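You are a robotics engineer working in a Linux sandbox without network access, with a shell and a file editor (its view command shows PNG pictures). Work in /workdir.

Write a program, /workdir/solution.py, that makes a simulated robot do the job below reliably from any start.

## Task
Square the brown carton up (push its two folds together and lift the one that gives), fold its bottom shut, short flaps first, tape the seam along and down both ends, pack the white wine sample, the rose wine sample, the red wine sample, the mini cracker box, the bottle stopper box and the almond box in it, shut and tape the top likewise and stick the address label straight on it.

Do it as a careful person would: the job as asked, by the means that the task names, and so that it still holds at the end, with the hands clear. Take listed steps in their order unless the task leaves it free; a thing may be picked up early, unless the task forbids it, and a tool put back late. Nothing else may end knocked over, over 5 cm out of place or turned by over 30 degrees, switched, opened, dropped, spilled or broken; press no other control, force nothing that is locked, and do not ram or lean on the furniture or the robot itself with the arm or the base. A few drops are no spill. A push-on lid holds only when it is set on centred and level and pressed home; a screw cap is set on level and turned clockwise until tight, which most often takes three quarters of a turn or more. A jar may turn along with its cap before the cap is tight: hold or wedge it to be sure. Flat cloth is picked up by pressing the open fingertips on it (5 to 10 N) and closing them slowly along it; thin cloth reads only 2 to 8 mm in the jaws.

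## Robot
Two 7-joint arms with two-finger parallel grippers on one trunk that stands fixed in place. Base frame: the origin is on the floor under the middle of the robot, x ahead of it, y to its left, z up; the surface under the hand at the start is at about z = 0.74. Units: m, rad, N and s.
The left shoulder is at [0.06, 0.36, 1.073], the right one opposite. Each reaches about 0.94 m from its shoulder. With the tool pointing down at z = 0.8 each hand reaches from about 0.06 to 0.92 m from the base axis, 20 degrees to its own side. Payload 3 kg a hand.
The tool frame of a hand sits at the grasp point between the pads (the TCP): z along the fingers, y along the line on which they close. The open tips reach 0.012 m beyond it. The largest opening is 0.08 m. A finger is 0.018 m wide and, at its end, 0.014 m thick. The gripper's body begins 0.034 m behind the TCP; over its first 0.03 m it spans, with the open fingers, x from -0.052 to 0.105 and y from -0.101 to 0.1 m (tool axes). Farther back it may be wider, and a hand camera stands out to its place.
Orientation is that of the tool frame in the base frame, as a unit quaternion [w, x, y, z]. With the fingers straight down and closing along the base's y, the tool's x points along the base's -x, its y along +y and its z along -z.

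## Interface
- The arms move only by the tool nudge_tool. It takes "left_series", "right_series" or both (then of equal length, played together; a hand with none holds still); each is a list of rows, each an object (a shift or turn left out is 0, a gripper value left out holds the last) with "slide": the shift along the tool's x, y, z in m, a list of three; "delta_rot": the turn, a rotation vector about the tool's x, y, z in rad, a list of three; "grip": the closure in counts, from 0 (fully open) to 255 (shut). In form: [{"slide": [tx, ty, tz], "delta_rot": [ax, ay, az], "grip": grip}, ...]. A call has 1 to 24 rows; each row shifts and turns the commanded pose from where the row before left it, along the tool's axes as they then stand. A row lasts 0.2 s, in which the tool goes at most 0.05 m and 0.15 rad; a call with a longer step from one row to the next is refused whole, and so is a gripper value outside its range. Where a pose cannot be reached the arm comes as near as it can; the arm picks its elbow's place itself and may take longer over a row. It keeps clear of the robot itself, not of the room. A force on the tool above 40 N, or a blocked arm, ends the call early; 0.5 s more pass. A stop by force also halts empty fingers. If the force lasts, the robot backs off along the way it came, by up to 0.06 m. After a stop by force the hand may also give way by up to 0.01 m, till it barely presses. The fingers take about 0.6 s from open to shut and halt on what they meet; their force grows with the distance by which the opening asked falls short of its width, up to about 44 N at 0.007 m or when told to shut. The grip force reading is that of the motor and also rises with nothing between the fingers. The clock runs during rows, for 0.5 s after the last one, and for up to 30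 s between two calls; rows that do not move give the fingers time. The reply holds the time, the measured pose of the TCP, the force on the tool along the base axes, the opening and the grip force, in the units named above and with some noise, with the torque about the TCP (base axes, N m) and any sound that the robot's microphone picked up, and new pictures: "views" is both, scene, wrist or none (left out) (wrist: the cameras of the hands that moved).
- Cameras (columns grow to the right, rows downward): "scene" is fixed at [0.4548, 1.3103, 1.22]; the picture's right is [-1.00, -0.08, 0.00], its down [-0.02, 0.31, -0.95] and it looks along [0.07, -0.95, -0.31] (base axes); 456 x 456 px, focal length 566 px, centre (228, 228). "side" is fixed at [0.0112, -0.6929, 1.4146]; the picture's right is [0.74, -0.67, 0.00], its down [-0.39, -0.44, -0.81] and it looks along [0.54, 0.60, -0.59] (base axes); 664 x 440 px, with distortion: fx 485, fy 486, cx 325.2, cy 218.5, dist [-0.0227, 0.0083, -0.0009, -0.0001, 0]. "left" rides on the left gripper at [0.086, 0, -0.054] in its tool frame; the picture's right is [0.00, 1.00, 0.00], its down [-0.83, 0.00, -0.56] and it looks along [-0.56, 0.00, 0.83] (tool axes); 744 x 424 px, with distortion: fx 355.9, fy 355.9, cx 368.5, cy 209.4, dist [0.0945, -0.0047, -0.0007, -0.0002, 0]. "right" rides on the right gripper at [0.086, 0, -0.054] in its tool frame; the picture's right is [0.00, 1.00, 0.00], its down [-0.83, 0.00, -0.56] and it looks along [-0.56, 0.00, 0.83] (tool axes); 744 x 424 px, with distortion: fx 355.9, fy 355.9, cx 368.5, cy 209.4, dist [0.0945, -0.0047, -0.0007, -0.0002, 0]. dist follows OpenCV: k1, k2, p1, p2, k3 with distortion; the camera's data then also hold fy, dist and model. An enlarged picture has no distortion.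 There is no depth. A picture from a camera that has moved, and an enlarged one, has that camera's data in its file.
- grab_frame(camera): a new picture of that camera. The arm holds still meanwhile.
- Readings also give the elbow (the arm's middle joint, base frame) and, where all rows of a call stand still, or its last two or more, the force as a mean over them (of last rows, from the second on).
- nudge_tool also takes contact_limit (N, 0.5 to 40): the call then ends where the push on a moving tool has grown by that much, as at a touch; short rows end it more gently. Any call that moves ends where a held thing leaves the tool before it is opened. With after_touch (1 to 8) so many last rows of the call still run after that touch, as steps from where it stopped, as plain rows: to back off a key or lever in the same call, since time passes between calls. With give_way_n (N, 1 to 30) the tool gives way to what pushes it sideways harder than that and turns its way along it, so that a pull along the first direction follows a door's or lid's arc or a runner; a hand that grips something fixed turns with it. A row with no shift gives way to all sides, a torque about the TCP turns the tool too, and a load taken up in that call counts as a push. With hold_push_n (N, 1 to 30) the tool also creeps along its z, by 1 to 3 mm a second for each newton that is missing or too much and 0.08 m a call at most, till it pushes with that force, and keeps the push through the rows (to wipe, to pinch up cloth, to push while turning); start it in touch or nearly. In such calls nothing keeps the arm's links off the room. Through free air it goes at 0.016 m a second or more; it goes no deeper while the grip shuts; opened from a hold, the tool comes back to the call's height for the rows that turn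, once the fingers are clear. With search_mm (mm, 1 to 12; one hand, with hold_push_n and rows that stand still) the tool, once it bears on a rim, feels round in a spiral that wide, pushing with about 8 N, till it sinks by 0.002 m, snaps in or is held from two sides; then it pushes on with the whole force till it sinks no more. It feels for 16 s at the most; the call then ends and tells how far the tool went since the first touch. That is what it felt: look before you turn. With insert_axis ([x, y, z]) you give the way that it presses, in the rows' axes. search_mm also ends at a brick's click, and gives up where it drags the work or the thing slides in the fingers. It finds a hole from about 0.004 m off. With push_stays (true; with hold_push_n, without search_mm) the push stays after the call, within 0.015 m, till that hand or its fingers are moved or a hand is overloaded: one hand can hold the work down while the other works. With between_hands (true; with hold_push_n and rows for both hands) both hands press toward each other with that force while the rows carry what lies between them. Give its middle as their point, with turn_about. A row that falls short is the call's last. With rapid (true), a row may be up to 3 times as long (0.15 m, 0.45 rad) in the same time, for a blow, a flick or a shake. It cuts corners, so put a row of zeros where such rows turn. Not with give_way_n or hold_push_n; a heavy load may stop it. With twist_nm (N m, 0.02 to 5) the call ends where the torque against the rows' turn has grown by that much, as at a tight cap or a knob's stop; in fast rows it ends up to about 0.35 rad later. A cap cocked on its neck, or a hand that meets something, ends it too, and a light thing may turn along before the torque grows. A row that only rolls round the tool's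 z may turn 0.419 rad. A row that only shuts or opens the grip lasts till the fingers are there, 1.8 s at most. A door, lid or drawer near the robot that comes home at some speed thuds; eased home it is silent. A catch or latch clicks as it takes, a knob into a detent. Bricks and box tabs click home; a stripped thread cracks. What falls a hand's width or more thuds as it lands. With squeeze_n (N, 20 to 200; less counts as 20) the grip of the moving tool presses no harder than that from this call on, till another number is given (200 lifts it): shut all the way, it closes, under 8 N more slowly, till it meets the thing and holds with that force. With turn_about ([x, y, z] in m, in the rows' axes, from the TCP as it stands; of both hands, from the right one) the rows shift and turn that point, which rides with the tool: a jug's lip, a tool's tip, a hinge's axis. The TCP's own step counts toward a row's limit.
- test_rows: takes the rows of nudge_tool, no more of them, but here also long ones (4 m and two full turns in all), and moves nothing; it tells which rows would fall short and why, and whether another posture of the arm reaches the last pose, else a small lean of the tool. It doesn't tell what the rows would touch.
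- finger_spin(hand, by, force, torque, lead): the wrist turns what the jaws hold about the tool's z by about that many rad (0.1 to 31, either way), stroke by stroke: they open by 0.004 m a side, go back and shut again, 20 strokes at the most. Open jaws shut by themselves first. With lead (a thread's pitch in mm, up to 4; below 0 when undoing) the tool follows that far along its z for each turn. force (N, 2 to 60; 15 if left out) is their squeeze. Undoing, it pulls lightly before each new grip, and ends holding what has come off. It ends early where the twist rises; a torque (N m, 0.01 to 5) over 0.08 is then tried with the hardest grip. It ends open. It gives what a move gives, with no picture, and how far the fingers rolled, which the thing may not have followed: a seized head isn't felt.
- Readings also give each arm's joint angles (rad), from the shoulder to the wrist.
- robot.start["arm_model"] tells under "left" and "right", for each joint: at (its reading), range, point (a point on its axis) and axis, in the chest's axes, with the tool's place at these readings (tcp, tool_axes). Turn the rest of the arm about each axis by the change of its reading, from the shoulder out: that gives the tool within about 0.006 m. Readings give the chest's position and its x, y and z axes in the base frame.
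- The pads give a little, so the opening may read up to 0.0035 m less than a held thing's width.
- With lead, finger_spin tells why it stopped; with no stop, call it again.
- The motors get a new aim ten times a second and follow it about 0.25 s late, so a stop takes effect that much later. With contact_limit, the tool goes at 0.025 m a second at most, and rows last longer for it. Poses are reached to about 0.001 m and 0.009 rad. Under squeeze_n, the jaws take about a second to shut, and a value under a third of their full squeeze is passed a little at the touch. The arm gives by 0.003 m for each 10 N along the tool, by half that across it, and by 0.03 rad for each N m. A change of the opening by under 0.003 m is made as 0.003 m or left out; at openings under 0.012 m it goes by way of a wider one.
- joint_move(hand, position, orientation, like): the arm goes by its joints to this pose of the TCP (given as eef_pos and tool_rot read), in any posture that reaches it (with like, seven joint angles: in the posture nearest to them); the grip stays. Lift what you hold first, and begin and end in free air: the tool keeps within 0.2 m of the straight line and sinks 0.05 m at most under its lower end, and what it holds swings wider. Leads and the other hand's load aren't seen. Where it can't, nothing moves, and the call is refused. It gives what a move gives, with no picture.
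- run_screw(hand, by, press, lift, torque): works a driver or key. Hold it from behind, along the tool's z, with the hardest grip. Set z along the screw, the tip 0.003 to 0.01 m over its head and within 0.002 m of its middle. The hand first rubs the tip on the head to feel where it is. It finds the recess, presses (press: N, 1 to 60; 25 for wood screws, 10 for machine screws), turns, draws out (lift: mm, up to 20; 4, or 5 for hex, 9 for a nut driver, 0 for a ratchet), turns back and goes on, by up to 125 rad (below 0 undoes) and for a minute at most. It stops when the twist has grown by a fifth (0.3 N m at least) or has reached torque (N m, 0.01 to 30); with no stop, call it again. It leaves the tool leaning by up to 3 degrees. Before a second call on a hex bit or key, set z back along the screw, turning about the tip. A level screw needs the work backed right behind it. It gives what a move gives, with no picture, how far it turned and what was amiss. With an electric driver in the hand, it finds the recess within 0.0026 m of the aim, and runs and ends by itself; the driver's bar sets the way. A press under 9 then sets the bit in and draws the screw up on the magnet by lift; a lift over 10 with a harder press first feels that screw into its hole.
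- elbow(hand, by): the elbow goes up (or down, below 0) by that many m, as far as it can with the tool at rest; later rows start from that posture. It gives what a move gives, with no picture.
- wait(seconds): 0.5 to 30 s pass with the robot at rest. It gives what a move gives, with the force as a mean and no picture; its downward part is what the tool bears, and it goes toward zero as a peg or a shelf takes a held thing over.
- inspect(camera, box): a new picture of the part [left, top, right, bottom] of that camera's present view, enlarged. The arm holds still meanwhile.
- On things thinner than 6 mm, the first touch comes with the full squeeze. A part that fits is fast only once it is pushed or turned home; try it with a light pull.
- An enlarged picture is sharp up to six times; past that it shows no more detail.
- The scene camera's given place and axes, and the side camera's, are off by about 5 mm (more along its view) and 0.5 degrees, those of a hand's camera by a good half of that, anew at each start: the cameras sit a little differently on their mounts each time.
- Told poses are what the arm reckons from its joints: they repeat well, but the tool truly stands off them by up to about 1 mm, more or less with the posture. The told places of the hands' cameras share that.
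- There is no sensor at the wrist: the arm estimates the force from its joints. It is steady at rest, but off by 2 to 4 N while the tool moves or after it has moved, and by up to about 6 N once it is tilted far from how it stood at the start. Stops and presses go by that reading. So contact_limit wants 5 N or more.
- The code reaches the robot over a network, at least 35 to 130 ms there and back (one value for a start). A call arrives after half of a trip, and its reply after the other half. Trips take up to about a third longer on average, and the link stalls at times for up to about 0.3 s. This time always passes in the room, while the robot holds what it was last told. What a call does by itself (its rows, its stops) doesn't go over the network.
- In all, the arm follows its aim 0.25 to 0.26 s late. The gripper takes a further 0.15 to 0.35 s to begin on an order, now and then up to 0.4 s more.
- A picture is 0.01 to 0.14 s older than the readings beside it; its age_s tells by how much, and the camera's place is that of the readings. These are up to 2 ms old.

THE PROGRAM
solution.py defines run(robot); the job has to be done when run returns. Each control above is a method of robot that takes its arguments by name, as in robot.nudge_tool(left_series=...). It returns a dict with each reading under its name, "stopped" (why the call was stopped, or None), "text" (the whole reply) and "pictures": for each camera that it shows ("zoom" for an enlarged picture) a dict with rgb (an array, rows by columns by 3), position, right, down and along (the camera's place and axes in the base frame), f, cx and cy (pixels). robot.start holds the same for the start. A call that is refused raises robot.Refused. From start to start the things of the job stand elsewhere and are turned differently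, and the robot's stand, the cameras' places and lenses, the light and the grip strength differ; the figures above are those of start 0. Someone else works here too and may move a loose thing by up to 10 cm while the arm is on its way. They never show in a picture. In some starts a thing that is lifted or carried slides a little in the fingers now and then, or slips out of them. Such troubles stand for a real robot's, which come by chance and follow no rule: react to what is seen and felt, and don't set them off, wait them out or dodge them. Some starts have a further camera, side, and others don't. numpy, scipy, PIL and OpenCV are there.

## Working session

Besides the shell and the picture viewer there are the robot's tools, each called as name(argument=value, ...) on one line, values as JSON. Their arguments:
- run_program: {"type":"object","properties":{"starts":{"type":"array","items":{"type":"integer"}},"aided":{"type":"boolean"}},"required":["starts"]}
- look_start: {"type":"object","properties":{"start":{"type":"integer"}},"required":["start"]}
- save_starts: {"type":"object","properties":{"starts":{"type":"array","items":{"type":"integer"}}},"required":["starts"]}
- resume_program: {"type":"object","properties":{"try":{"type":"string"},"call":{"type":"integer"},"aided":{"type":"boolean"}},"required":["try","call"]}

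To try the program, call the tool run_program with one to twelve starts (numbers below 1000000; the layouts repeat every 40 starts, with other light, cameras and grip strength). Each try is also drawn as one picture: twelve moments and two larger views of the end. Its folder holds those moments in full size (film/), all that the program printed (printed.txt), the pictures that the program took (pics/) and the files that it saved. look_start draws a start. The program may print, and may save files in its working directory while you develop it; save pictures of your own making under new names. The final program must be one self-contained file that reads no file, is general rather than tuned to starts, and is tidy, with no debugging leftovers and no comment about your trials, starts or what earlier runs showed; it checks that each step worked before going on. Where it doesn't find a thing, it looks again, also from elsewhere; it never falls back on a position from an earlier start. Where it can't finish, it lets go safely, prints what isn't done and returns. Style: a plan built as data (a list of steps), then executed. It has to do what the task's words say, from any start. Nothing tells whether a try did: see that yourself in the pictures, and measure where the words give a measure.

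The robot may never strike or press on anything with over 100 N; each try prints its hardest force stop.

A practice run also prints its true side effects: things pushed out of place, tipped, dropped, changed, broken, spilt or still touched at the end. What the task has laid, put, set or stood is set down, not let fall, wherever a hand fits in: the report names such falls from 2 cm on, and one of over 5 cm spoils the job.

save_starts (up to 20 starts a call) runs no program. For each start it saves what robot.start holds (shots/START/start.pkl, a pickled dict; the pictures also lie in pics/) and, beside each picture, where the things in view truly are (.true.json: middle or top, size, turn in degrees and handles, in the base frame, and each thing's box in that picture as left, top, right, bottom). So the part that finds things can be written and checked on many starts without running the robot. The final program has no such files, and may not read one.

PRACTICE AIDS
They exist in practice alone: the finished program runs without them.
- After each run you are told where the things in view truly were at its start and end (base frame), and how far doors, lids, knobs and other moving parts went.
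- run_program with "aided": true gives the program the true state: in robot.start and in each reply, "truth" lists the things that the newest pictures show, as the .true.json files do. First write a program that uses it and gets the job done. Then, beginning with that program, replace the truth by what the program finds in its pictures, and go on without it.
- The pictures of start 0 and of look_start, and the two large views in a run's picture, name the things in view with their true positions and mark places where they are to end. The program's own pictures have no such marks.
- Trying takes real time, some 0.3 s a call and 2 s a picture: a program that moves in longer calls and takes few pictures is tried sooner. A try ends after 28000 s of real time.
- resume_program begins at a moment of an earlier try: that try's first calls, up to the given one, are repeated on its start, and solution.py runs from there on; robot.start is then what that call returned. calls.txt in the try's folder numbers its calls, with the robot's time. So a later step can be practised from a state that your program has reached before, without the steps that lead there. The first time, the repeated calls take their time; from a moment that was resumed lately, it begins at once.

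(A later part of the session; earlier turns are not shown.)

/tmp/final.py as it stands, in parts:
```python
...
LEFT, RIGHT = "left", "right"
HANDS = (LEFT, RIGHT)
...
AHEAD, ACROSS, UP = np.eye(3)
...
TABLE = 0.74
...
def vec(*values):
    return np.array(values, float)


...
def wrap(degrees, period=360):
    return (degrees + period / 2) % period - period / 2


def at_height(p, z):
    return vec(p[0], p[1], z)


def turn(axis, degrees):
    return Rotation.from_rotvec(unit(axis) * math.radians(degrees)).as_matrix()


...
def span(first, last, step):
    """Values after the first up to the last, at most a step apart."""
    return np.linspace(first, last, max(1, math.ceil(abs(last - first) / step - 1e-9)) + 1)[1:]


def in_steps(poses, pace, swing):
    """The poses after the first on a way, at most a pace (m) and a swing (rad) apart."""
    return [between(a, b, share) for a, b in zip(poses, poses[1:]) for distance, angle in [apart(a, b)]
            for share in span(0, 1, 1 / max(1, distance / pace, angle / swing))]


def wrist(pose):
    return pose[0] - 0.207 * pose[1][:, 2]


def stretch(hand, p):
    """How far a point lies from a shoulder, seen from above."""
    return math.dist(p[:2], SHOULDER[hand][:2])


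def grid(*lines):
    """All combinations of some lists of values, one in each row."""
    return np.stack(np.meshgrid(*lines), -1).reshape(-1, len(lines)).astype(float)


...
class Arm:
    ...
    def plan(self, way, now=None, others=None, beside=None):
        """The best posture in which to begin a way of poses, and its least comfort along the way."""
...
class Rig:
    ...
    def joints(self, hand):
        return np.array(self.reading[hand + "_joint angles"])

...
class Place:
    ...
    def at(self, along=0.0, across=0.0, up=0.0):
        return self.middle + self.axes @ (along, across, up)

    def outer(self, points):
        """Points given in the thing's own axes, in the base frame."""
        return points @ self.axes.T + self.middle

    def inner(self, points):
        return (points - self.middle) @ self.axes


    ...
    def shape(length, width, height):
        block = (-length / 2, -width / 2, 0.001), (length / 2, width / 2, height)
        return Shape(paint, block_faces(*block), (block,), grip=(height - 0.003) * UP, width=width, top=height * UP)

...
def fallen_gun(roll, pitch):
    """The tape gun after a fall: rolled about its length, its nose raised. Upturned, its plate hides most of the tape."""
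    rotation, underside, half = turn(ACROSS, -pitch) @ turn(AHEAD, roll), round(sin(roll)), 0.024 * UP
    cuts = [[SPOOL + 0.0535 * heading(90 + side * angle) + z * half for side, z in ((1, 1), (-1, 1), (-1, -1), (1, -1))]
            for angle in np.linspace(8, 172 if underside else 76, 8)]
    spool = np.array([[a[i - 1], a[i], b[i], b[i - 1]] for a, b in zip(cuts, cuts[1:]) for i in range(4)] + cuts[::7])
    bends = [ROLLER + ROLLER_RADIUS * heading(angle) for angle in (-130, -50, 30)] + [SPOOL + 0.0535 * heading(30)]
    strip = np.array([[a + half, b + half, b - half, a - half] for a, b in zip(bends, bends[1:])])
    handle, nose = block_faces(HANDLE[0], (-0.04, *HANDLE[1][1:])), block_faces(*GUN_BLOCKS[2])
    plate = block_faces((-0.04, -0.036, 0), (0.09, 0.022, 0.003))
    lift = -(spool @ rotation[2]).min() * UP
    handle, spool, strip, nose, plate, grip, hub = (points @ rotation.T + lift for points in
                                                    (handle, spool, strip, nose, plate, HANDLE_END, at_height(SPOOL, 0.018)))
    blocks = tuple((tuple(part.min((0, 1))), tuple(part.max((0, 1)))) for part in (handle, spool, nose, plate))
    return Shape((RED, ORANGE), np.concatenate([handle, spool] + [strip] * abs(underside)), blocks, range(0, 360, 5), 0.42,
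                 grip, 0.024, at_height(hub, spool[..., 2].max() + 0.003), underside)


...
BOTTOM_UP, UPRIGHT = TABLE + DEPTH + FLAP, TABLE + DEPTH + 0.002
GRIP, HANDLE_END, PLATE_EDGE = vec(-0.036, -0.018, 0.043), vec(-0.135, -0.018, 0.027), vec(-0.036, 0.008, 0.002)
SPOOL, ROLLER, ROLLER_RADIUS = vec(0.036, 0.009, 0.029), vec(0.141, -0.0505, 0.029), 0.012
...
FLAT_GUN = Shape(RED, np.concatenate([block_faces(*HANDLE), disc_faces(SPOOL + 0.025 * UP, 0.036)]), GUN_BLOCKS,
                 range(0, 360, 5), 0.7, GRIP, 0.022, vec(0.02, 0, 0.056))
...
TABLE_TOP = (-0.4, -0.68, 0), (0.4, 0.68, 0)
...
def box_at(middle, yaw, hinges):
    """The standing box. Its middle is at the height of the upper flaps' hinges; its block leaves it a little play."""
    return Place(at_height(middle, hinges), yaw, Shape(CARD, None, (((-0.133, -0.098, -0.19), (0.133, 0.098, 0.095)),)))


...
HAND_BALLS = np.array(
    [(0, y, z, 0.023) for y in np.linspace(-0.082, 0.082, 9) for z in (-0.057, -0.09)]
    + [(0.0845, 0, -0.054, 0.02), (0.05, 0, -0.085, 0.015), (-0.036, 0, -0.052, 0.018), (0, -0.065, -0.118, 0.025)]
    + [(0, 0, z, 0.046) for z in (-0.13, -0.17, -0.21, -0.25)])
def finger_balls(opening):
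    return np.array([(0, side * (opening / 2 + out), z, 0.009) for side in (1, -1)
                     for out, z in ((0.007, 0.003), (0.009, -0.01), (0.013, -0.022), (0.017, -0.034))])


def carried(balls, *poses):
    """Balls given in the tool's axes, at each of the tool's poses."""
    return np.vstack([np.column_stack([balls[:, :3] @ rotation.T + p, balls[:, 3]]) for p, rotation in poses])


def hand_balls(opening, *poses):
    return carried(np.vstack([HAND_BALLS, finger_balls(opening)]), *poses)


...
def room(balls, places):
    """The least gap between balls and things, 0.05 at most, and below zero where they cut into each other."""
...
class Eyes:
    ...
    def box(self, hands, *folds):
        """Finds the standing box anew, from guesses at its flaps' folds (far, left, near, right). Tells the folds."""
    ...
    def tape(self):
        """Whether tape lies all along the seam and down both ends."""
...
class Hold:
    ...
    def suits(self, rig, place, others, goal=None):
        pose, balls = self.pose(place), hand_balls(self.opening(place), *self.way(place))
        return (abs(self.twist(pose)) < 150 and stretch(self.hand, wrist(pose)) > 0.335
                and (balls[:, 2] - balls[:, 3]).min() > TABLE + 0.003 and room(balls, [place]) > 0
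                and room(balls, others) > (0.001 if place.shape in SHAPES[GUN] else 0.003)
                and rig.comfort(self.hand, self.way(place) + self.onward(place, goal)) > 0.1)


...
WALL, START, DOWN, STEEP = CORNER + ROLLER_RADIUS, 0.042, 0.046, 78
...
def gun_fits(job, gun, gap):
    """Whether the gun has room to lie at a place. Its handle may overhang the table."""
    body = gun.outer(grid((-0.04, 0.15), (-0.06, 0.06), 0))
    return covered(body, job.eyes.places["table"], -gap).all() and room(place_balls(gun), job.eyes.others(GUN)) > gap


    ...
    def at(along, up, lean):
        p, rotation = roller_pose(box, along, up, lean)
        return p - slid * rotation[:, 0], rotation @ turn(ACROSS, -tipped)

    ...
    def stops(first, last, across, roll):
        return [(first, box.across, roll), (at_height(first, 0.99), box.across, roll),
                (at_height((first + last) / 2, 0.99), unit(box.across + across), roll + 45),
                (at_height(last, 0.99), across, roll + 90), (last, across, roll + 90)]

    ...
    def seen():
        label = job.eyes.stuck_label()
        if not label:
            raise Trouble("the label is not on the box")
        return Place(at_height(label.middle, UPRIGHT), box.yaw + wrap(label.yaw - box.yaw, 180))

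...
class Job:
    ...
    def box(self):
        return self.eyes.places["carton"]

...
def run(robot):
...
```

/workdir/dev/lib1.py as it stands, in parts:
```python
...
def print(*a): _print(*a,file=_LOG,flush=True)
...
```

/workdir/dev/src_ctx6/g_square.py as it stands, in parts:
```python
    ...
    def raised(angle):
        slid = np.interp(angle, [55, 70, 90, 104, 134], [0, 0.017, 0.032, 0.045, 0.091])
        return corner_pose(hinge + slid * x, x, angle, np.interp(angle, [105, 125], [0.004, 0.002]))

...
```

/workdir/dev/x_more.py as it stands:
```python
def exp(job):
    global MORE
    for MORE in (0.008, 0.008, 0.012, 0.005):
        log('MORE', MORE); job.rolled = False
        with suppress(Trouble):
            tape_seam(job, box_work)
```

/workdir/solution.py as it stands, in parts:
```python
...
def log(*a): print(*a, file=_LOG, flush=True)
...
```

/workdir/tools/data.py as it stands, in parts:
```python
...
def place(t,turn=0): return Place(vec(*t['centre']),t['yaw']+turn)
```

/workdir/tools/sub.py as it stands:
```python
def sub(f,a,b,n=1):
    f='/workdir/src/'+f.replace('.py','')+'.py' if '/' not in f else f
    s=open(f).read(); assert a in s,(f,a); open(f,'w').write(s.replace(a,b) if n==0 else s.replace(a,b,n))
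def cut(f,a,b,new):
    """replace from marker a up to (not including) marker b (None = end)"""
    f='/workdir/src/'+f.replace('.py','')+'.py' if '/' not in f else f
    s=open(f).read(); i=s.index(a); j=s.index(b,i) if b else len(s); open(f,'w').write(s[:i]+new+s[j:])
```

```bash
cd /workdir && cp -r src dev/src_pre_tidy && python3 - <<'E'
exec(open('tools/sub.py').read())
import subprocess
print(subprocess.run("grep -n 'comfort' src/c_rig.py; grep -n 'above' src/l_label.py",shell=True,capture_output=True,text=True).stdout)
E
for f in src/[a-y]_*.py; do awk -v f=$(basename $f .py) 'length>120 && $0 !~ /# dev$/ {print f":"NR":"$0}' $f; done
```

```text
135:        posture, comfort = self.arms[hand].plan(way, self.joints(hand), other, beside)
136:        if comfort < 0.15: log('  COMFORT', hand, '%.2f' % comfort)  # dev
155:    def comfort(self, hand, way):
41:    """The left hand with its fingertips on the laid label's far end, or some way above it."""
62:    above, aside, pinch, *peeling, hanging = way = peeling_way(label, skew)

b_arm:61:        """Above zero for postures with play at the joints that keep off the table, the other arm and points beside the wrist."""
b_arm:64:        lacking = [1.05 - z, 0.16 - self.side * y, -0.12 - x, 0.27 - np.hypot(x, y), TABLE + 0.125 - balls[..., 2].min(1)]
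d_things:81:    """The tape gun after a fall: rolled about its length, its nose raised. Upturned, its plate hides most of the tape."""
d_things:92:                                                    (handle, spool, strip, nose, plate, HANDLE_END, at_height(SPOOL, 0.018)))
d_things:94:    return Shape((RED, ORANGE), np.concatenate([handle, spool] + [strip] * abs(underside)), blocks, range(0, 360, 5), 0.42,
d_things:126:TUMBLED_GUN = Shape(RED, block_faces(*BAR), (BAR,), match=0.1, top=0.04 * UP)  # any other way: only the handle tells of it
d_things:130:    "table": [Shape(((-0.55, 0.5), (-0.05, 0.05), (-0.06, 0.06)), block_faces(*TABLE_TOP), (TABLE_TOP,), range(-30, 31, 3))],
d_things:134:                      np.array([[(x, -0.21, 0), (x, 0.21, 0), (0.092, 0.21, 0.195), (0.092, -0.21, 0.195)] for x in (0, 0.185)]),
d_things:156:    """A thing to pack: where along the box and how high the hand lets go, and the gap that is then cleared beside it."""
d_things:230:        near = balls[np.hypot(balls[:, 0] - place.middle[0], balls[:, 1] - place.middle[1]) < place.shape.size.max() + 0.06]
e_views:112:        score = np.maximum(drop, 0) * contrast * np.exp(-0.5 * (offsets / reach) ** 2) * (minimum_filter1d(clear, 9) == 1)
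f_eyes:6:VANTAGES = ([(0.56, 0.2, 1.15, 25, 8), (0.66, 0.42, 1.14, -35, 12), (0.5, 0.58, 1.13, 45, 12), (0.6, 0.33, 1.17, 85, 12)],
f_eyes:30:    rims = [corners + 0.136 * side * ACROSS for corners, side in ((ring, 1), (ring, -1), (np.roll(ring, 1, 0), -1), (np.roll(ring, 1, 0), 1))]
f_eyes:182:        if name == GUN and last and math.dist(place.middle, last.middle) > 0.12:  # from afar, it is hard to tell how it lies
f_eyes:217:        x, y, yaw, angle = self.carton(self.watch(Place(blank.middle, 0), *HANDS), tube_faces, starts, vec(0.05, 0.05, 15, 20))
f_eyes:239:        shown = [np.concatenate([view.shows(guess.faces(guess.values), index, DIM_CARD) for view in views]) for index in (4, 8)]
f_eyes:246:        points = self.places["carton"].outer(grid(np.arange(-0.11, 0.11, 0.004), np.arange(-0.075, 0.075, 0.004), -0.06))
g_carry:66:                      key=lambda hold: abs(hold.pitch) + 2 * abs(hold.roll) + 600 * abs(hold.offset) - 5000 * hold.margin
g_carry:74:    return next((hold for hold in holds if not (name == FRAIL and hold.roll) and hold.suits(job.rig, place, others, goal)), None)
g_carry:113:        if place.shape is not seen.shape or np.linalg.norm(place.middle - seen.middle) > 0.01 or abs(place.yaw - seen.yaw) > 10:
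g_carry:138:    load = np.vstack([HAND_BALLS, finger_balls(place.shape.width), carried(place_balls(place), (-p @ rotation, rotation.T))])
g_carry:143:        lifts.append(next(lift for lift in least + np.arange(0, 1, 0.01) if room(balls + (0, 0, lift, 0), others) > 0.012))
g_carry:173:    shifts = [0.1 * way for way in directions[2::4]] if underside else [r * way for r in (0.1, 0.05) for way in directions]
g_carry:179:        handy = place.shape.width and not underside and any(hold.suits(job.rig, stops[-1], others) for hold in PLAIN_HOLDS)
g_carry:181:        return (gaps[-1] + 3 * np.minimum(gaps, 0).sum() - 0.6 * math.dist(top + shift, haven) + 0.08 * handy - 0.04 * tried
g_carry:189:                if (covered(poses[-1][0], job.eyes.places["table"], -0.05) and room(carried(HAND_BALLS, first), [place]) > 0
g_carry:190:                        and room(hand_balls(0, *in_steps(poses, 0.04, 1)), others) > -0.008 and job.rig.comfort(hand, poses) > 0.1):
h_square:31:            if abs(angle - 90) > 30 or max(map(stretch, HANDS, pair)) > 0.77 or (np.abs(place.inner(pair)) > (0.16, 0.125, 1)).any():
h_square:49:        return {hand: [(p + height * UP, leaning(SIDE[hand] * ACROSS, 5, SIDE[hand] * ACROSS)) for p in points[hand][part]]
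h_square:98:    tipped = [(p + UP * np.interp(a, [0, 20, 50, 90], [0.06, 0.14, 0.2, 0.16]) + y * 0.1 * a / 90, turn(-x, a) @ rotation)
h_square:141:    rig.follow({RIGHT: [raising_pose(hinge, x, a) for a in angles], LEFT: [stop_pose(blank, a) for a in angles]}, pressing=True)
h_square:145:    rig.move(RIGHT, *(corner_pose(hinge + 0.063 * x, x, a, np.interp(a, [100, 130], [-0.003, 0])) for a in span(134, 78, 3)),
j_tape:43:    return min(0.785 - stretch(RIGHT, wrist(roller_pose(box, WALL + 0.018, -START, -5))), stretch(LEFT, box.at(-0.42)) - 0.135)
j_tape:70:    flats = [Place(gun.at(*p[:2]), gun.yaw + p[2], FLAT_GUN) for p in grid(*[np.linspace(-0.2, 0.2, 11)] * 2, range(0, 360, 30))]
j_tape:73:        if all(0.38 < stretch(hold.hand, flat.at(along)) < 0.76 for along in (-0.135, 0.065)) and gun_fits(job, flat, 0.01):
j_tape:185:    slid += at(0.095, 0.0135, 0)[0][2] - rig.pose(RIGHT)[0][2]  # the roller rests on the flaps, so the hand's height tells
j_tape:188:    rig.move(RIGHT, *(at(s, 0.01, np.interp(s, [-CORNER, 0.03, 0.095], [48, 8, 0])) for s in span(0.095, -CORNER, 0.01)),
j_tape:193:    rig.move(RIGHT, at(-WALL + press - 0.001, -0.004, STEEP), at(-WALL + press, 2 * give - DOWN, STEEP), pace=0.004, pressing=True)
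j_tape:216:    """Takes the gun round the box's far end and along the seam, unless it has slid in the hand, and back beside the box."""
k_pack:98:    if not rig.move(LEFT, inside_pose(box, beside, z + 0.008), inside_pose(box, (near + far) / 2, z), pace=0.003, touch=8):
l_label:37:    return [(box.at(along, PINCH[1] - FLAP / 2, up + 0.002), pinch_rotation(box, skew, 0, hang)) for along, up, hang in LAYING]
m_layout:42:    spots = [box_at(p, p[2], BOTTOM_UP) for p in grid(np.arange(0.47, 0.62, 0.02), np.arange(-0.1, 0.27, 0.02), range(-15, 16, 5))]
m_layout:45:                          lambda spot: abs(spot.middle[0] - 0.53) + 0.3 * abs(spot.middle[1] - 0.11) + 0.002 * abs(spot.yaw)
m_layout:50:                          lambda flat: 0.2 * np.linalg.norm(flat.middle - blank.middle) + 0.5 * abs(flat.middle[0] - 0.58)
m_layout:72:    places.sort(key=lambda place: math.dist(place.middle, now.middle) + 0.0005 * abs(hold.twist(hold.pose(place)) - twist))
m_layout:88:                 and room(hand_balls(0.05, GUN_HOLD.pose(place)), others) > gap - 0.003 and gun_suits(job, place, job.spot)
m_layout:106:                   if room(busy, [places[name]]) < 0.006 or not packable(job, places[name], job.eyes.others(name) + [box])]
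x_plan:20:        """What it costs to take up some room: little for an item in the way, more for the gun, most for what must stay."""
y_run:10:    print("Not done: " + "; ".join(step.name for step in undone) if undone else "The parcel is packed, taped and labelled.")
```

```bash
cd /workdir && python3 tools/final.py /tmp/before.py >/dev/null && cat > tools/wrap.py <<'E'
import io,tokenize
def brk(f,*marks):
    """breaks the line before a mark, aligned with the innermost open bracket"""
    for ctx in marks:
        p=f'/workdir/src/{f}.py'; s=open(p).read()
        pre,post=ctx.split('|'); assert s.count(pre+' '+post)==1,(f,ctx,s.count(pre+' '+post))
        i=s.index(pre+' '+post)+len(pre)
        row=s.count('\n',0,i)+1; col=i-(s.rfind('\n',0,i)+1)
        st=[]
        for t in tokenize.generate_tokens(io.StringIO(s).readline):
            if t.start>=(row,col): break
            if t.type==tokenize.OP and t.string in '([{': st.append(t.start)
            elif t.type==tokenize.OP and t.string in ')]}': st.pop()
        assert st,(f,ctx)
        open(p,'w').write(s[:i]+'\n'+' '*(st[-1][1]+1)+s[i+1:])
E
python3 - <<'E'
exec(open('tools/sub.py').read()); exec(open('tools/wrap.py').read())
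sub('b_arm','"""Above zero for postures with play at the joints that keep off the table, the other arm and points beside the wrist."""',
 '"""Above zero for postures with play that keep off the table, the other arm and points beside the wrist."""')
brk('b_arm','0.27 - np.hypot(x, y),|TABLE')
sub('d_things','"""The tape gun after a fall: rolled about its length, its nose raised. Upturned, its plate hides most of the tape."""',
 '"""The tape gun after a fall: rolled about its length, its nose raised. Upturned, its plate hides the tape."""')
sub('d_things',"""    handle, spool, strip, nose, plate, grip, hub = (points @ rotation.T + lift for points in
                                                    (handle, spool, strip, nose, plate, HANDLE_END, at_height(SPOOL, 0.018)))
""","""    handle, spool, strip, nose, plate, grip, hub = (
        points @ rotation.T + lift
        for points in (handle, spool, strip, nose, plate, HANDLE_END, at_height(SPOOL, 0.018)))
""")
sub('d_things',"""[strip] * abs(underside)), blocks, range(0, 360, 5), 0.42,
                 grip,""","""[strip] * abs(underside)), blocks, range(0, 360, 5),
                 0.42, grip,""")
sub('d_things',"top=0.04 * UP)  # any other way: only the handle tells of it","top=0.04 * UP)  # known by its handle alone")
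brk('d_things','(TABLE_TOP,),|range(-30','(0.092, -0.21, 0.195)]|for x','place.middle[1])|< place.shape')
sub('d_things','"""A thing to pack: where along the box and how high the hand lets go, and the gap that is then cleared beside it."""',
 '"""A thing to pack: where along the box and how high the hand lets go, and the gap then cleared beside it."""')
sub('e_views',"score = np.maximum(drop, 0) * contrast * np.exp(-0.5 * (offsets / reach) ** 2) * (minimum_filter1d(clear, 9) == 1)",
 "score = (np.maximum(drop, 0) * contrast * np.exp(-0.5 * (offsets / reach) ** 2)\n                 * (minimum_filter1d(clear, 9) == 1))")
sub('f_eyes',"""VANTAGES = ([(0.56, 0.2, 1.15, 25, 8), (0.66, 0.42, 1.14, -35, 12), (0.5, 0.58, 1.13, 45, 12), (0.6, 0.33, 1.17, 85, 12)],
            [(0.5, 0.25, 1.22, 0, 15), (0.62, 0.5, 1.1, -60, 5), (0.52, 0.52, 1.2, 20, 20), (0.58, 0.25, 1.12, 60, 20)])""",
"""VANTAGES = (
    [(0.56, 0.2, 1.15, 25, 8), (0.66, 0.42, 1.14, -35, 12), (0.5, 0.58, 1.13, 45, 12), (0.6, 0.33, 1.17, 85, 12)],
    [(0.5, 0.25, 1.22, 0, 15), (0.62, 0.5, 1.1, -60, 5), (0.52, 0.52, 1.2, 20, 20), (0.58, 0.25, 1.12, 60, 20)],
)""")
brk('f_eyes','side * ACROSS|for corners','*HANDS), tube_faces, starts,|vec(0.05','for view in views])|for index in (4, 8)')
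sub('f_eyes',"> 0.12:  # from afar, it is hard to tell how it lies","> 0.12:  # how it lies shows only from near by")
sub('f_eyes',"""outer(grid(np.arange(-0.11, 0.11, 0.004), np.arange(-0.075, 0.075, 0.004), -0.06))""","""outer(
            grid(np.arange(-0.11, 0.11, 0.004), np.arange(-0.075, 0.075, 0.004), -0.06))""")
sub('g_carry',"""600 * abs(hold.offset) - 5000 * hold.margin
                      + 200""","""600 * abs(hold.offset)
                      - 5000 * hold.margin + 200""")
brk('g_carry','return next((hold for hold in holds|if not','finger_balls(place.shape.width),|carried(','np.arange(0, 1, 0.01)|if room','any(hold.suits(job.rig, stops[-1], others)|for hold')
sub('g_carry',"if place.shape is not seen.shape or np.linalg.norm(place.middle - seen.middle) > 0.01 or abs(place.yaw - seen.yaw) > 10:",
 "if (place.shape is not seen.shape or np.linalg.norm(place.middle - seen.middle) > 0.01\n                or abs(place.yaw - seen.yaw) > 10):")
sub('g_carry',"shifts = [0.1 * way for way in directions[2::4]] if underside else [r * way for r in (0.1, 0.05) for way in directions]",
 "shifts = ([0.1 * way for way in directions[2::4]] if underside\n              else [r * way for r in (0.1, 0.05) for way in directions])")
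sub('g_carry',"""+ 0.08 * handy - 0.04 * tried
                + 0.4""","""+ 0.08 * handy
                - 0.04 * tried + 0.4""")
sub('g_carry',"""-0.05) and room(carried(HAND_BALLS, first), [place]) > 0
                        and room(hand_balls(0, *in_steps(poses, 0.04, 1)), others) > -0.008 and job""","""-0.05)
                        and room(carried(HAND_BALLS, first), [place]) > 0
                        and room(hand_balls(0, *in_steps(poses, 0.04, 1)), others) > -0.008
                        and job""")
sub('h_square',"if abs(angle - 90) > 30 or max(map(stretch, HANDS, pair)) > 0.77 or (np.abs(place.inner(pair)) > (0.16, 0.125, 1)).any():",
 "if (abs(angle - 90) > 30 or max(map(stretch, HANDS, pair)) > 0.77\n                    or (np.abs(place.inner(pair)) > (0.16, 0.125, 1)).any()):")
brk('h_square','SIDE[hand] * ACROSS))|for p in points','y * 0.1 * a / 90,|turn(-x, a)','for a in angles]},|pressing','[-0.003, 0]))|for a in span(134')
brk('j_tape','-START, -5))),|stretch(LEFT','gun.yaw + p[2], FLAT_GUN)|for p','[48, 8, 0]))|for s in span','2 * give - DOWN, STEEP),|pace=0.004')
sub('j_tape',"if all(0.38 < stretch(hold.hand, flat.at(along)) < 0.76 for along in (-0.135, 0.065)) and gun_fits(job, flat, 0.01):",
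 "if (all(0.38 < stretch(hold.hand, flat.at(along)) < 0.76 for along in (-0.135, 0.065))\n                and gun_fits(job, flat, 0.01)):")
sub('j_tape',"  # the roller rests on the flaps, so the hand's height tells","  # the roller rests on the flaps: its height tells")
sub('j_tape','"""Takes the gun round the box\'s far end and along the seam, unless it has slid in the hand, and back beside the box."""',
 '"""Takes the gun round the box\'s far end and along the seam, unless it has slid in the hand, and back again."""')
brk('k_pack','(near + far) / 2, z),|pace=0.003')
brk('l_label','skew, 0, hang))|for along')
brk('m_layout','[box_at(p, p[2], BOTTOM_UP)|for p','math.dist(place.middle, now.middle)|+ 0.0005','others) > gap - 0.003|and gun_suits','[places[name]]) < 0.006|or not packable')
sub('m_layout',""" + 0.002 * abs(spot.yaw)
                          + 0.3 * (room""","""
                          + 0.002 * abs(spot.yaw) + 0.3 * (room""")
sub('m_layout',""" + 0.5 * abs(flat.middle[0] - 0.58)
                          + 0.3 * abs(flat.middle[1] - 0.02) + 0.001""","""
                          + 0.5 * abs(flat.middle[0] - 0.58) + 0.3 * abs(flat.middle[1] - 0.02)
                          + 0.001""")
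sub('x_plan','"""What it costs to take up some room: little for an item in the way, more for the gun, most for what must stay."""',
 '"""The cost of taking up room: little for an item in the way, more for the gun, most for what must stay."""')
sub('y_run',"""    print("Not done: " + "; ".join(step.name for step in undone) if undone else "The parcel is packed, taped and labelled.")
""","""    print("Not done: " + "; ".join(step.name for step in undone) if undone
          else "The parcel is packed, taped and labelled.")
""")
E
python3 tools/final.py /tmp/after.py
cat > tools/same.py <<'E'
import ast,sys
def d(p):
    t=ast.parse(open(p).read())
    for n in ast.walk(t):
        if isinstance(n,(ast.FunctionDef,ast.ClassDef,ast.Module)) and ast.get_docstring(n): n.body=n.body[1:] or [ast.Pass()]
    return ast.unparse(t).split('\n')
import difflib
print('\n'.join(l for l in difflib.unified_diff(d(sys.argv[1]),d(sys.argv[2]),lineterm='',n=0)) or 'same code')
E
python3 tools/same.py /tmp/before.py /tmp/after.py; diff /tmp/before.py /tmp/after.py | grep '^>' | cut -c1-125
```

```text
undefined []
unused []
unused in peel_label {'above'}
unused in swung {'comfort'}
2411 lines; 0 over 120; longest 120
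same code
>         """Above zero for postures with play that keep off the table, the other arm and points beside the wrist."""
>         lacking = [1.05 - z, 0.16 - self.side * y, -0.12 - x, 0.27 - np.hypot(x, y),
>                    TABLE + 0.125 - balls[..., 2].min(1)]
>     """The tape gun after a fall: rolled about its length, its nose raised. Upturned, its plate hides the tape."""
>     handle, spool, strip, nose, plate, grip, hub = (
>         points @ rotation.T + lift
>         for points in (handle, spool, strip, nose, plate, HANDLE_END, at_height(SPOOL, 0.018)))
>     return Shape((RED, ORANGE), np.concatenate([handle, spool] + [strip] * abs(underside)), blocks, range(0, 360, 5),
>                  0.42, grip, 0.024, at_height(hub, spool[..., 2].max() + 0.003), underside)
> TUMBLED_GUN = Shape(RED, block_faces(*BAR), (BAR,), match=0.1, top=0.04 * UP)  # known by its handle alone
>     "table": [Shape(((-0.55, 0.5), (-0.05, 0.05), (-0.06, 0.06)), block_faces(*TABLE_TOP), (TABLE_TOP,),
>                     range(-30, 31, 3))],
>                       np.array([[(x, -0.21, 0), (x, 0.21, 0), (0.092, 0.21, 0.195), (0.092, -0.21, 0.195)]
>                                 for x in (0, 0.185)]),
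>     """A thing to pack: where along the box and how high the hand lets go, and the gap then cleared beside it."""
>         near = balls[np.hypot(balls[:, 0] - place.middle[0], balls[:, 1] - place.middle[1])
>                      < place.shape.size.max() + 0.06]
>         score = (np.maximum(drop, 0) * contrast * np.exp(-0.5 * (offsets / reach) ** 2)
>                  * (minimum_filter1d(clear, 9) == 1))
> VANTAGES = (
>     [(0.56, 0.2, 1.15, 25, 8), (0.66, 0.42, 1.14, -35, 12), (0.5, 0.58, 1.13, 45, 12), (0.6, 0.33, 1.17, 85, 12)],
>     [(0.5, 0.25, 1.22, 0, 15), (0.62, 0.5, 1.1, -60, 5), (0.52, 0.52, 1.2, 20, 20), (0.58, 0.25, 1.12, 60, 20)],
> )
>     rims = [corners + 0.136 * side * ACROSS
>             for corners, side in ((ring, 1), (ring, -1), (np.roll(ring, 1, 0), -1), (np.roll(ring, 1, 0), 1))]
>         if name == GUN and last and math.dist(place.middle, last.middle) > 0.12:  # how it lies shows only from near by
>         x, y, yaw, angle = self.carton(self.watch(Place(blank.middle, 0), *HANDS), tube_faces, starts,
>                                        vec(0.05, 0.05, 15, 20))
>         shown = [np.concatenate([view.shows(guess.faces(guess.values), index, DIM_CARD) for view in views])
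>                  for index in (4, 8)]
>         points = self.places["carton"].outer(
>             grid(np.arange(-0.11, 0.11, 0.004), np.arange(-0.075, 0.075, 0.004), -0.06))
>                       key=lambda hold: abs(hold.pitch) + 2 * abs(hold.roll) + 600 * abs(hold.offset)
>                       - 5000 * hold.margin + 200 * (hold.hand == RIGHT))
>     return next((hold for hold in holds
>                  if not (name == FRAIL and hold.roll) and hold.suits(job.rig, place, others, goal)), None)
>         if (place.shape is not seen.shape or np.linalg.norm(place.middle - seen.middle) > 0.01
>                 or abs(place.yaw - seen.yaw) > 10):
>     load = np.vstack([HAND_BALLS, finger_balls(place.shape.width),
>                       carried(place_balls(place), (-p @ rotation, rotation.T))])
>         lifts.append(next(lift for lift in least + np.arange(0, 1, 0.01)
>                           if room(balls + (0, 0, lift, 0), others) > 0.012))
>     shifts = ([0.1 * way for way in directions[2::4]] if underside
>               else [r * way for r in (0.1, 0.05) for way in directions])
>         handy = place.shape.width and not underside and any(hold.suits(job.rig, stops[-1], others)
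>                                                             for hold in PLAIN_HOLDS)
>         return (gaps[-1] + 3 * np.minimum(gaps, 0).sum() - 0.6 * math.dist(top + shift, haven) + 0.08 * handy
>                 - 0.04 * tried + 0.4 * underside * shift @ place.across)
>                 if (covered(poses[-1][0], job.eyes.places["table"], -0.05)
>                         and room(carried(HAND_BALLS, first), [place]) > 0
>                         and room(hand_balls(0, *in_steps(poses, 0.04, 1)), others) > -0.008
>                         and job.rig.comfort(hand, poses) > 0.1):
>             if (abs(angle - 90) > 30 or max(map(stretch, HANDS, pair)) > 0.77
>                     or (np.abs(place.inner(pair)) > (0.16, 0.125, 1)).any()):
>         return {hand: [(p + height * UP, leaning(SIDE[hand] * ACROSS, 5, SIDE[hand] * ACROSS))
>                        for p in points[hand][part]]
>     tipped = [(p + UP * np.interp(a, [0, 20, 50, 90], [0.06, 0.14, 0.2, 0.16]) + y * 0.1 * a / 90,
>                turn(-x, a) @ rotation)
>     rig.follow({RIGHT: [raising_pose(hinge, x, a) for a in angles], LEFT: [stop_pose(blank, a) for a in angles]},
>                pressing=True)
>     rig.move(RIGHT, *(corner_pose(hinge + 0.063 * x, x, a, np.interp(a, [100, 130], [-0.003, 0]))
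>                       for a in span(134, 78, 3)),
>     return min(0.785 - stretch(RIGHT, wrist(roller_pose(box, WALL + 0.018, -START, -5))),
>                stretch(LEFT, box.at(-0.42)) - 0.135)
>     flats = [Place(gun.at(*p[:2]), gun.yaw + p[2], FLAT_GUN)
>              for p in grid(*[np.linspace(-0.2, 0.2, 11)] * 2, range(0, 360, 30))]
>         if (all(0.38 < stretch(hold.hand, flat.at(along)) < 0.76 for along in (-0.135, 0.065))
>                 and gun_fits(job, flat, 0.01)):
>     slid += at(0.095, 0.0135, 0)[0][2] - rig.pose(RIGHT)[0][2]  # the roller rests on the flaps: its height tells
>     rig.move(RIGHT, *(at(s, 0.01, np.interp(s, [-CORNER, 0.03, 0.095], [48, 8, 0]))
>                       for s in span(0.095, -CORNER, 0.01)),
>     rig.move(RIGHT, at(-WALL + press - 0.001, -0.004, STEEP), at(-WALL + press, 2 * give - DOWN, STEEP),
>              pace=0.004, pressing=True)
>     """Takes the gun round the box's far end and along the seam, unless it has slid in the hand, and back again."""
>     if not rig.move(LEFT, inside_pose(box, beside, z + 0.008), inside_pose(box, (near + far) / 2, z),
>                     pace=0.003, touch=8):
>     return [(box.at(along, PINCH[1] - FLAP / 2, up + 0.002), pinch_rotation(box, skew, 0, hang))
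>             for along, up, hang in LAYING]
>     spots = [box_at(p, p[2], BOTTOM_UP)
>              for p in grid(np.arange(0.47, 0.62, 0.02), np.arange(-0.1, 0.27, 0.02), range(-15, 16, 5))]
>                           lambda spot: abs(spot.middle[0] - 0.53) + 0.3 * abs(spot.middle[1] - 0.11)
>                           + 0.002 * abs(spot.yaw) + 0.3 * (room(fetching, [spot]) < 0))
>                           lambda flat: 0.2 * np.linalg.norm(flat.middle - blank.middle)
>                           + 0.5 * abs(flat.middle[0] - 0.58) + 0.3 * abs(flat.middle[1] - 0.02)
>                           + 0.001 * abs(flat.yaw + 90))
>     places.sort(key=lambda place: math.dist(place.middle, now.middle)
>                 + 0.0005 * abs(hold.twist(hold.pose(place)) - twist))
>                  and room(hand_balls(0.05, GUN_HOLD.pose(place)), others) > gap - 0.003
>                  and gun_suits(job, place, job.spot)
>                    if room(busy, [places[name]]) < 0.006
>                    or not packable(job, places[name], job.eyes.others(name) + [box])]
>         """The cost of taking up room: little for an item in the way, more for the gun, most for what must stay."""
>     print("Not done: " + "; ".join(step.name for step in undone) if undone
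>           else "The parcel is packed, taped and labelled.")
```

```bash
cd /workdir && python3 - <<'E'
exec(open('tools/sub.py').read())
sub('c_rig',"""        posture, comfort = self.arms[hand].plan(way, self.joints(hand), other, beside)
        if comfort < 0.15: log('  COMFORT', hand, '%.2f' % comfort)  # dev
""","""        posture, _ = self.arms[hand].plan(way, self.joints(hand), other, beside)
        if _ < 0.15: log('  COMFORT', hand, '%.2f' % _)  # dev
""")
sub('l_label',"    above, aside, pinch, *peeling","    _, aside, pinch, *peeling")
import glob,re,collections
c=collections.defaultdict(list)
for d in glob.glob('runs/*_start*'):
    m=re.match(r'runs/(\d+)_start(\d+)',d); r,s=int(m[1]),int(m[2])
    if r in(100,102,105,106,107): c[s%40].append(s)
print({k:c[k] for k in range(30)})
E
python3 tools/final.py && cp solution.py dev/final_109.py && rm -rf dev/src_run109 && cp -r src dev/src_run109; grep -n "truth\|log(\|open(\|pickle\|# dev" solution.py
```

```text
{0: [120, 80], 1: [81], 2: [2], 3: [83, 123, 3], 4: [124, 84], 5: [5], 6: [6], 7: [87, 127], 8: [88, 88], 9: [129, 89], 10: [10], 11: [11, 131], 12: [92, 12], 13: [13], 14: [134, 94], 15: [95], 16: [16], 17: [97, 137], 18: [98], 19: [99], 20: [100, 140], 21: [181, 101, 101, 141, 101], 22: [102], 23: [103], 24: [104], 25: [145, 25, 105, 145], 26: [106], 27: [107, 147], 28: [68], 29: [109]}
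undefined []
unused []
2411 lines; 0 over 120; longest 120
628:    r, g, b = np.moveaxis(np.log(rgb.astype(np.float32) + 12), -1, 0)
```

run_program(starts=[201,202,205,206,210,213,215,216,218,219,222,228])

```text
start 201: the program ran to its end; ended at 1197 s after 594 calls; force stops 0; side effects: none; picture: runs/109_start201/film.png
truly, at the start (base frame, m): brown carton middle [0.494, -0.044, 0.742], turned -94.0 degrees; white wine sample middle [0.416, 0.172, 0.758], turned 27.0 degrees; brown carton inside top [0.449, -0.041, 0.828], turned -94.0 degrees; rose wine sample middle [0.555, 0.137, 0.758], turned 42.0 degrees; red wine sample middle [0.727, 0.171, 0.758], turned 58.0 degrees; mini cracker box middle [0.575, 0.282, 0.757], turned -118.0 degrees; bottle stopper box middle [0.49, 0.395, 0.756], turned 162.0 degrees; almond box middle [0.68, 0.338, 0.755], turned 25.0 degrees; address label middle [0.578, -0.606, 0.815], turned -87.0 degrees; brown carton back wall middle [0.483, -0.213, 0.752], turned to 178.0 degrees (shut 90.0, open 0.0); brown carton back top flap middle [0.577, -0.219, 0.752], turned to 0.0 degrees (shut 90.0, open 0.0); brown carton front top flap middle [0.588, -0.05, 0.742], turned to 0.0 degrees (shut 90.0, open 0.0); brown carton left wall middle [0.496, -0.009, 0.749], turned to 2.0 degrees (shut 90.0, open 0.0); brown carton left top flap middle [0.586, -0.014, 0.749], turned to 0.0 degrees (shut 90.0, open 0.0); brown carton right wall middle [0.481, -0.249, 0.745], turned to 2.0 degrees (shut 90.0, open 0.0); brown carton right top flap middle [0.571, -0.254, 0.745], turned to -0.0 degrees (shut 90.0, open 0.0)
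truly, at the end (base frame, m): brown carton middle [0.53, 0.276, 0.792], turned 0.0 degrees; white wine sample middle [0.627, 0.17, 0.765], turned -90.0 degrees; brown carton inside top [0.53, 0.19, 0.748], turned 0.0 degrees; rose wine sample middle [0.431, 0.171, 0.765], turned -91.0 degrees; mini cracker box middle [0.47, 0.172, 0.764], turned 89.0 degrees; bottle stopper box middle [0.534, 0.171, 0.759], turned 90.0 degrees; almond box middle [0.531, 0.17, 0.79], turned 90.0 degrees; address label middle [0.539, 0.148, 0.845], turned -90.0 degrees; brown carton front top flap middle [0.53, 0.233, 0.843], turned to 90.2 degrees (shut 90.0, open 0.0); brown carton left top flap middle [0.451, 0.19, 0.839], turned to 89.9 degrees (shut 90.0, open 0.0); label feeder middle [0.604, -0.605, 0.777], turned -87.0 degrees; brown carton left wall middle [0.408, 0.189, 0.792], turned to 89.8 degrees (shut 90.0, open 0.0); brown carton back top flap middle [0.53, 0.146, 0.843], turned to 90.1 degrees (shut 90.0, open 0.0); brown carton right top flap middle [0.608, 0.189, 0.839], turned to 89.9 degrees (shut 90.0, open 0.0)
truly, parts that move: brown carton back wall turns from 90 (shut) to 0 (open) degrees: 178 at the start, 45.2 to 178 on the way, 90.2 at the end; brown carton back top flap turns from 90 (shut) to 0 (open) degrees: 0 at the start, -0.5 to 90.2 on the way, 90.1 at the end; brown carton front top flap turns from 90 (shut) to 0 (open) degrees: 0 at the start, -1.5 to 90.3 on the way, 90.2 at the end; brown carton left wall turns from 90 (shut) to 0 (open) degrees: 2 at the start, 2 to 113.6 on the way, 89.8 at the end; brown carton left top flap turns from 90 (shut) to 0 (open) degrees: 0 at the start, -1.4 to 118.9 on the way, 89.9 at the end; brown carton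 right wall turns from 90 (shut) to 0 (open) degrees: 2 at the start, 2 to 134.8 on the way, 89.8 at the end; brown carton right top flap turns from 90 (shut) to 0 (open) degrees: -0 at the start, -0 to 121.5 on the way, 89.9 at the end; brown carton back bottom flap turns from 90 (shut) to 0 (open) degrees: 0 at the start, -2.8 to 90.3 on the way, 90 at the end
The parcel is packed, taped and labelled.

start 202: the program ran to its end; ended at 1064 s after 518 calls; force stops 0; side effects: none; picture: runs/109_start202/film.png
truly, at the start (base frame, m): brown carton middle [0.613, 0.074, 0.742], turned -88.0 degrees; white wine sample middle [0.78, 0.258, 0.758], turned -103.0 degrees; brown carton inside top [0.568, 0.073, 0.828], turned -88.0 degrees; rose wine sample middle [0.692, 0.31, 0.758], turned -144.0 degrees; red wine sample middle [0.553, 0.421, 0.758], turned 131.0 degrees; mini cracker box middle [0.817, 0.355, 0.757], turned 162.0 degrees; bottle stopper box middle [0.897, 0.231, 0.756], turned -149.0 degrees; almond box middle [0.844, 0.14, 0.755], turned -107.0 degrees; address label middle [0.508, -0.448, 0.815], turned -98.0 degrees; brown carton back top flap middle [0.711, -0.093, 0.752], turned to 0.0 degrees (shut 90.0, open 0.0); brown carton back wall middle [0.618, -0.096, 0.752], turned to 178.0 degrees (shut 90.0, open 0.0); brown carton right top flap middle [0.708, -0.128, 0.745], turned to -0.0 degrees (shut 90.0, open 0.0); red tape gun middle [0.583, -0.296, 0.769], turned -6.0 degrees; brown carton back bottom flap middle [0.524, -0.098, 0.752], turned to 0.0 degrees (shut 90.0, open 0.0); brown carton right bottom flap middle [0.529, -0.133, 0.745], turned to -0.0 degrees (shut 90.0, open 0.0); brown carton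 front top flap middle [0.707, 0.077, 0.742], turned to 0.0 degrees (shut 90.0, open 0.0)
truly, at the end (base frame, m): brown carton middle [0.568, 0.247, 0.792], turned -4.0 degrees; white wine sample middle [0.656, 0.133, 0.765], turned 86.0 degrees; brown carton inside top [0.562, 0.16, 0.748], turned -4.0 degrees; rose wine sample middle [0.463, 0.147, 0.765], turned 86.0 degrees; red wine sample middle [0.62, 0.138, 0.765], turned 86.0 degrees; mini cracker box middle [0.502, 0.145, 0.764], turned 86.0 degrees; bottle stopper box middle [0.563, 0.14, 0.759], turned 86.0 degrees; almond box middle [0.562, 0.14, 0.79], turned 86.0 degrees; address label middle [0.569, 0.116, 0.845], turned -94.0 degrees; label feeder middle [0.534, -0.452, 0.777], turned -98.0 degrees; brown carton front top flap middle [0.565, 0.204, 0.843], turned to 90.2 degrees (shut 90.0, open 0.0); brown carton left top flap middle [0.484, 0.166, 0.839], turned to 89.9 degrees (shut 90.0, open 0.0); red tape gun middle [0.584, -0.297, 0.769], turned -6.0 degrees
truly, parts that move: brown carton back top flap turns from 90 (shut) to 0 (open) degrees: 0 at the start, -0.4 to 90.3 on the way, 90.2 at the end; brown carton back wall turns from 90 (shut) to 0 (open) degrees: 178 at the start, 45 to 178 on the way, 90.2 at the end; brown carton right top flap turns from 90 (shut) to 0 (open) degrees: -0 at the start, -0 to 119.5 on the way, 89.9 at the end; brown carton back bottom flap turns from 90 (shut) to 0 (open) degrees: 0 at the start, -3 to 90.3 on the way, 90 at the end; brown carton right bottom flap turns from 90 (shut) to 0 (open) degrees: -0 at the start, -0 to 119.4 on the way, 89.7 at the end; brown carton front top flap turns from 90 (shut) to 0 (open) degrees: 0 at the start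, -1.1 to 90.3 on the way, 90.2 at the end; brown carton right wall turns from 90 (shut) to 0 (open) degrees: 2 at the start, 2 to 135 on the way, 89.8 at the end; brown carton left wall turns from 90 (shut) to 0 (open) degrees: 2 at the start, 2 to 112.1 on the way, 89.8 at the end
The parcel is packed, taped and labelled.

start 205: the program ran to its end; ended at 492 s after 233 calls; force stops 0; side effects: none; picture: runs/109_start205/film.png
truly, at the start (base frame, m): brown carton middle [0.606, 0.149, 0.742], turned -77.0 degrees; white wine sample middle [0.471, 0.411, 0.758], turned -72.0 degrees; brown carton inside top [0.563, 0.139, 0.828], turned -77.0 degrees; rose wine sample middle [0.709, 0.468, 0.758], turned -19.0 degrees; red wine sample middle [0.872, 0.068, 0.758], turned -150.0 degrees; mini cracker box middle [0.793, 0.328, 0.757], turned 31.0 degrees; bottle stopper box middle [0.814, 0.17, 0.756], turned -12.0 degrees; almond box middle [0.584, 0.495, 0.755], turned 56.0 degrees; address label middle [0.757, -0.42, 0.815], turned -95.0 degrees; brown carton back bottom flap middle [0.552, -0.037, 0.752], turned to 0.0 degrees (shut 90.0, open 0.0); brown carton back wall middle [0.643, -0.017, 0.752], turned to 178.0 degrees (shut 90.0, open 0.0); brown carton right bottom flap middle [0.563, -0.071, 0.745], turned to -0.0 degrees (shut 90.0, open 0.0); brown carton right wall middle [0.651, -0.051, 0.745], turned to 2.0 degrees (shut 90.0, open 0.0); brown carton back top flap middle [0.735, 0.003, 0.752], turned to 0.0 degrees (shut 90.0, open 0.0); brown carton left wall middle [0.599, 0.183, 0.749], turned to 2.0 degrees (shut 90.0, open 0.0); brown carton left bottom flap middle [0.511, 0.164, 0.749], turned to 0.0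 degrees (shut 90.0, open 0.0)
truly, at the end (base frame, m): brown carton middle [0.762, 0.229, 0.864], turned -89.0 degrees; white wine sample middle [0.471, 0.411, 0.758], turned -72.0 degrees; brown carton inside top [0.808, 0.143, 0.864], turned -89.0 degrees; rose wine sample middle [0.709, 0.468, 0.758], turned -19.0 degrees; red wine sample middle [0.666, 0.375, 0.758], turned -180.0 degrees; mini cracker box middle [0.793, 0.328, 0.757], turned 31.0 degrees; bottle stopper box middle [0.878, 0.179, 0.756], turned -3.0 degrees; almond box middle [0.584, 0.495, 0.755], turned 56.0 degrees; address label middle [0.757, -0.42, 0.815], turned -95.0 degrees; brown carton right top flap middle [0.674, 0.14, 0.985], turned to 0.0 degrees (shut 90.0, open 0.0); brown carton front top flap middle [0.668, 0.226, 0.864], turned to 1.4 degrees (shut 90.0, open 0.0)
truly, parts that move: brown carton back bottom flap turns from 90 (shut) to 0 (open) degrees: 0 at the start, -2.9 to 90.3 on the way, 90.1 at the end; brown carton back wall turns from 90 (shut) to 0 (open) degrees: 178 at the start, 45.1 to 178 on the way, 90.1 at the end; brown carton right bottom flap turns from 90 (shut) to 0 (open) degrees: -0 at the start, -0 to 119.6 on the way, 89.9 at the end; brown carton right wall turns from 90 (shut) to 0 (open) degrees: 2 at the start, 2 to 134.9 on the way, 89.9 at the end; brown carton back top flap turns from 90 (shut) to 0 (open) degrees: 0 at the start, 0 to 2.2 on the way, 1.4 at the end; brown carton left wall turns from 90 (shut) to 0 (open) degrees: 2 at the start, 2 to 112.4 on the way, 89.9 at the end; brown carton left bottom flap turns from 90 (shut) to 0 (open) degrees: 0 at the start, 0 to 120.7 on the way, 90 at the end; brown carton front bottom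 flap turns from 90 (shut) to 0 (open) degrees: 0 at the start, -1.5 to 90.3 on the way, 90.2 at the end
turn the box over: the carton is not as it should be
turn the box over: the carton is not as it should be
Not done: turn the box over; pack the white wine sample; pack the rose wine sample; pack the red wine sample; pack the mini cracker box; pack the bottle stopper box; pack the almond box; fold the top shut; tape the top; put the tape gun back; stick the label on; press the label down; take the hands clear

start 206: the program ran to its end; ended at 1101 s after 549 calls; force stops 0; side effects: none; picture: runs/109_start206/film.png
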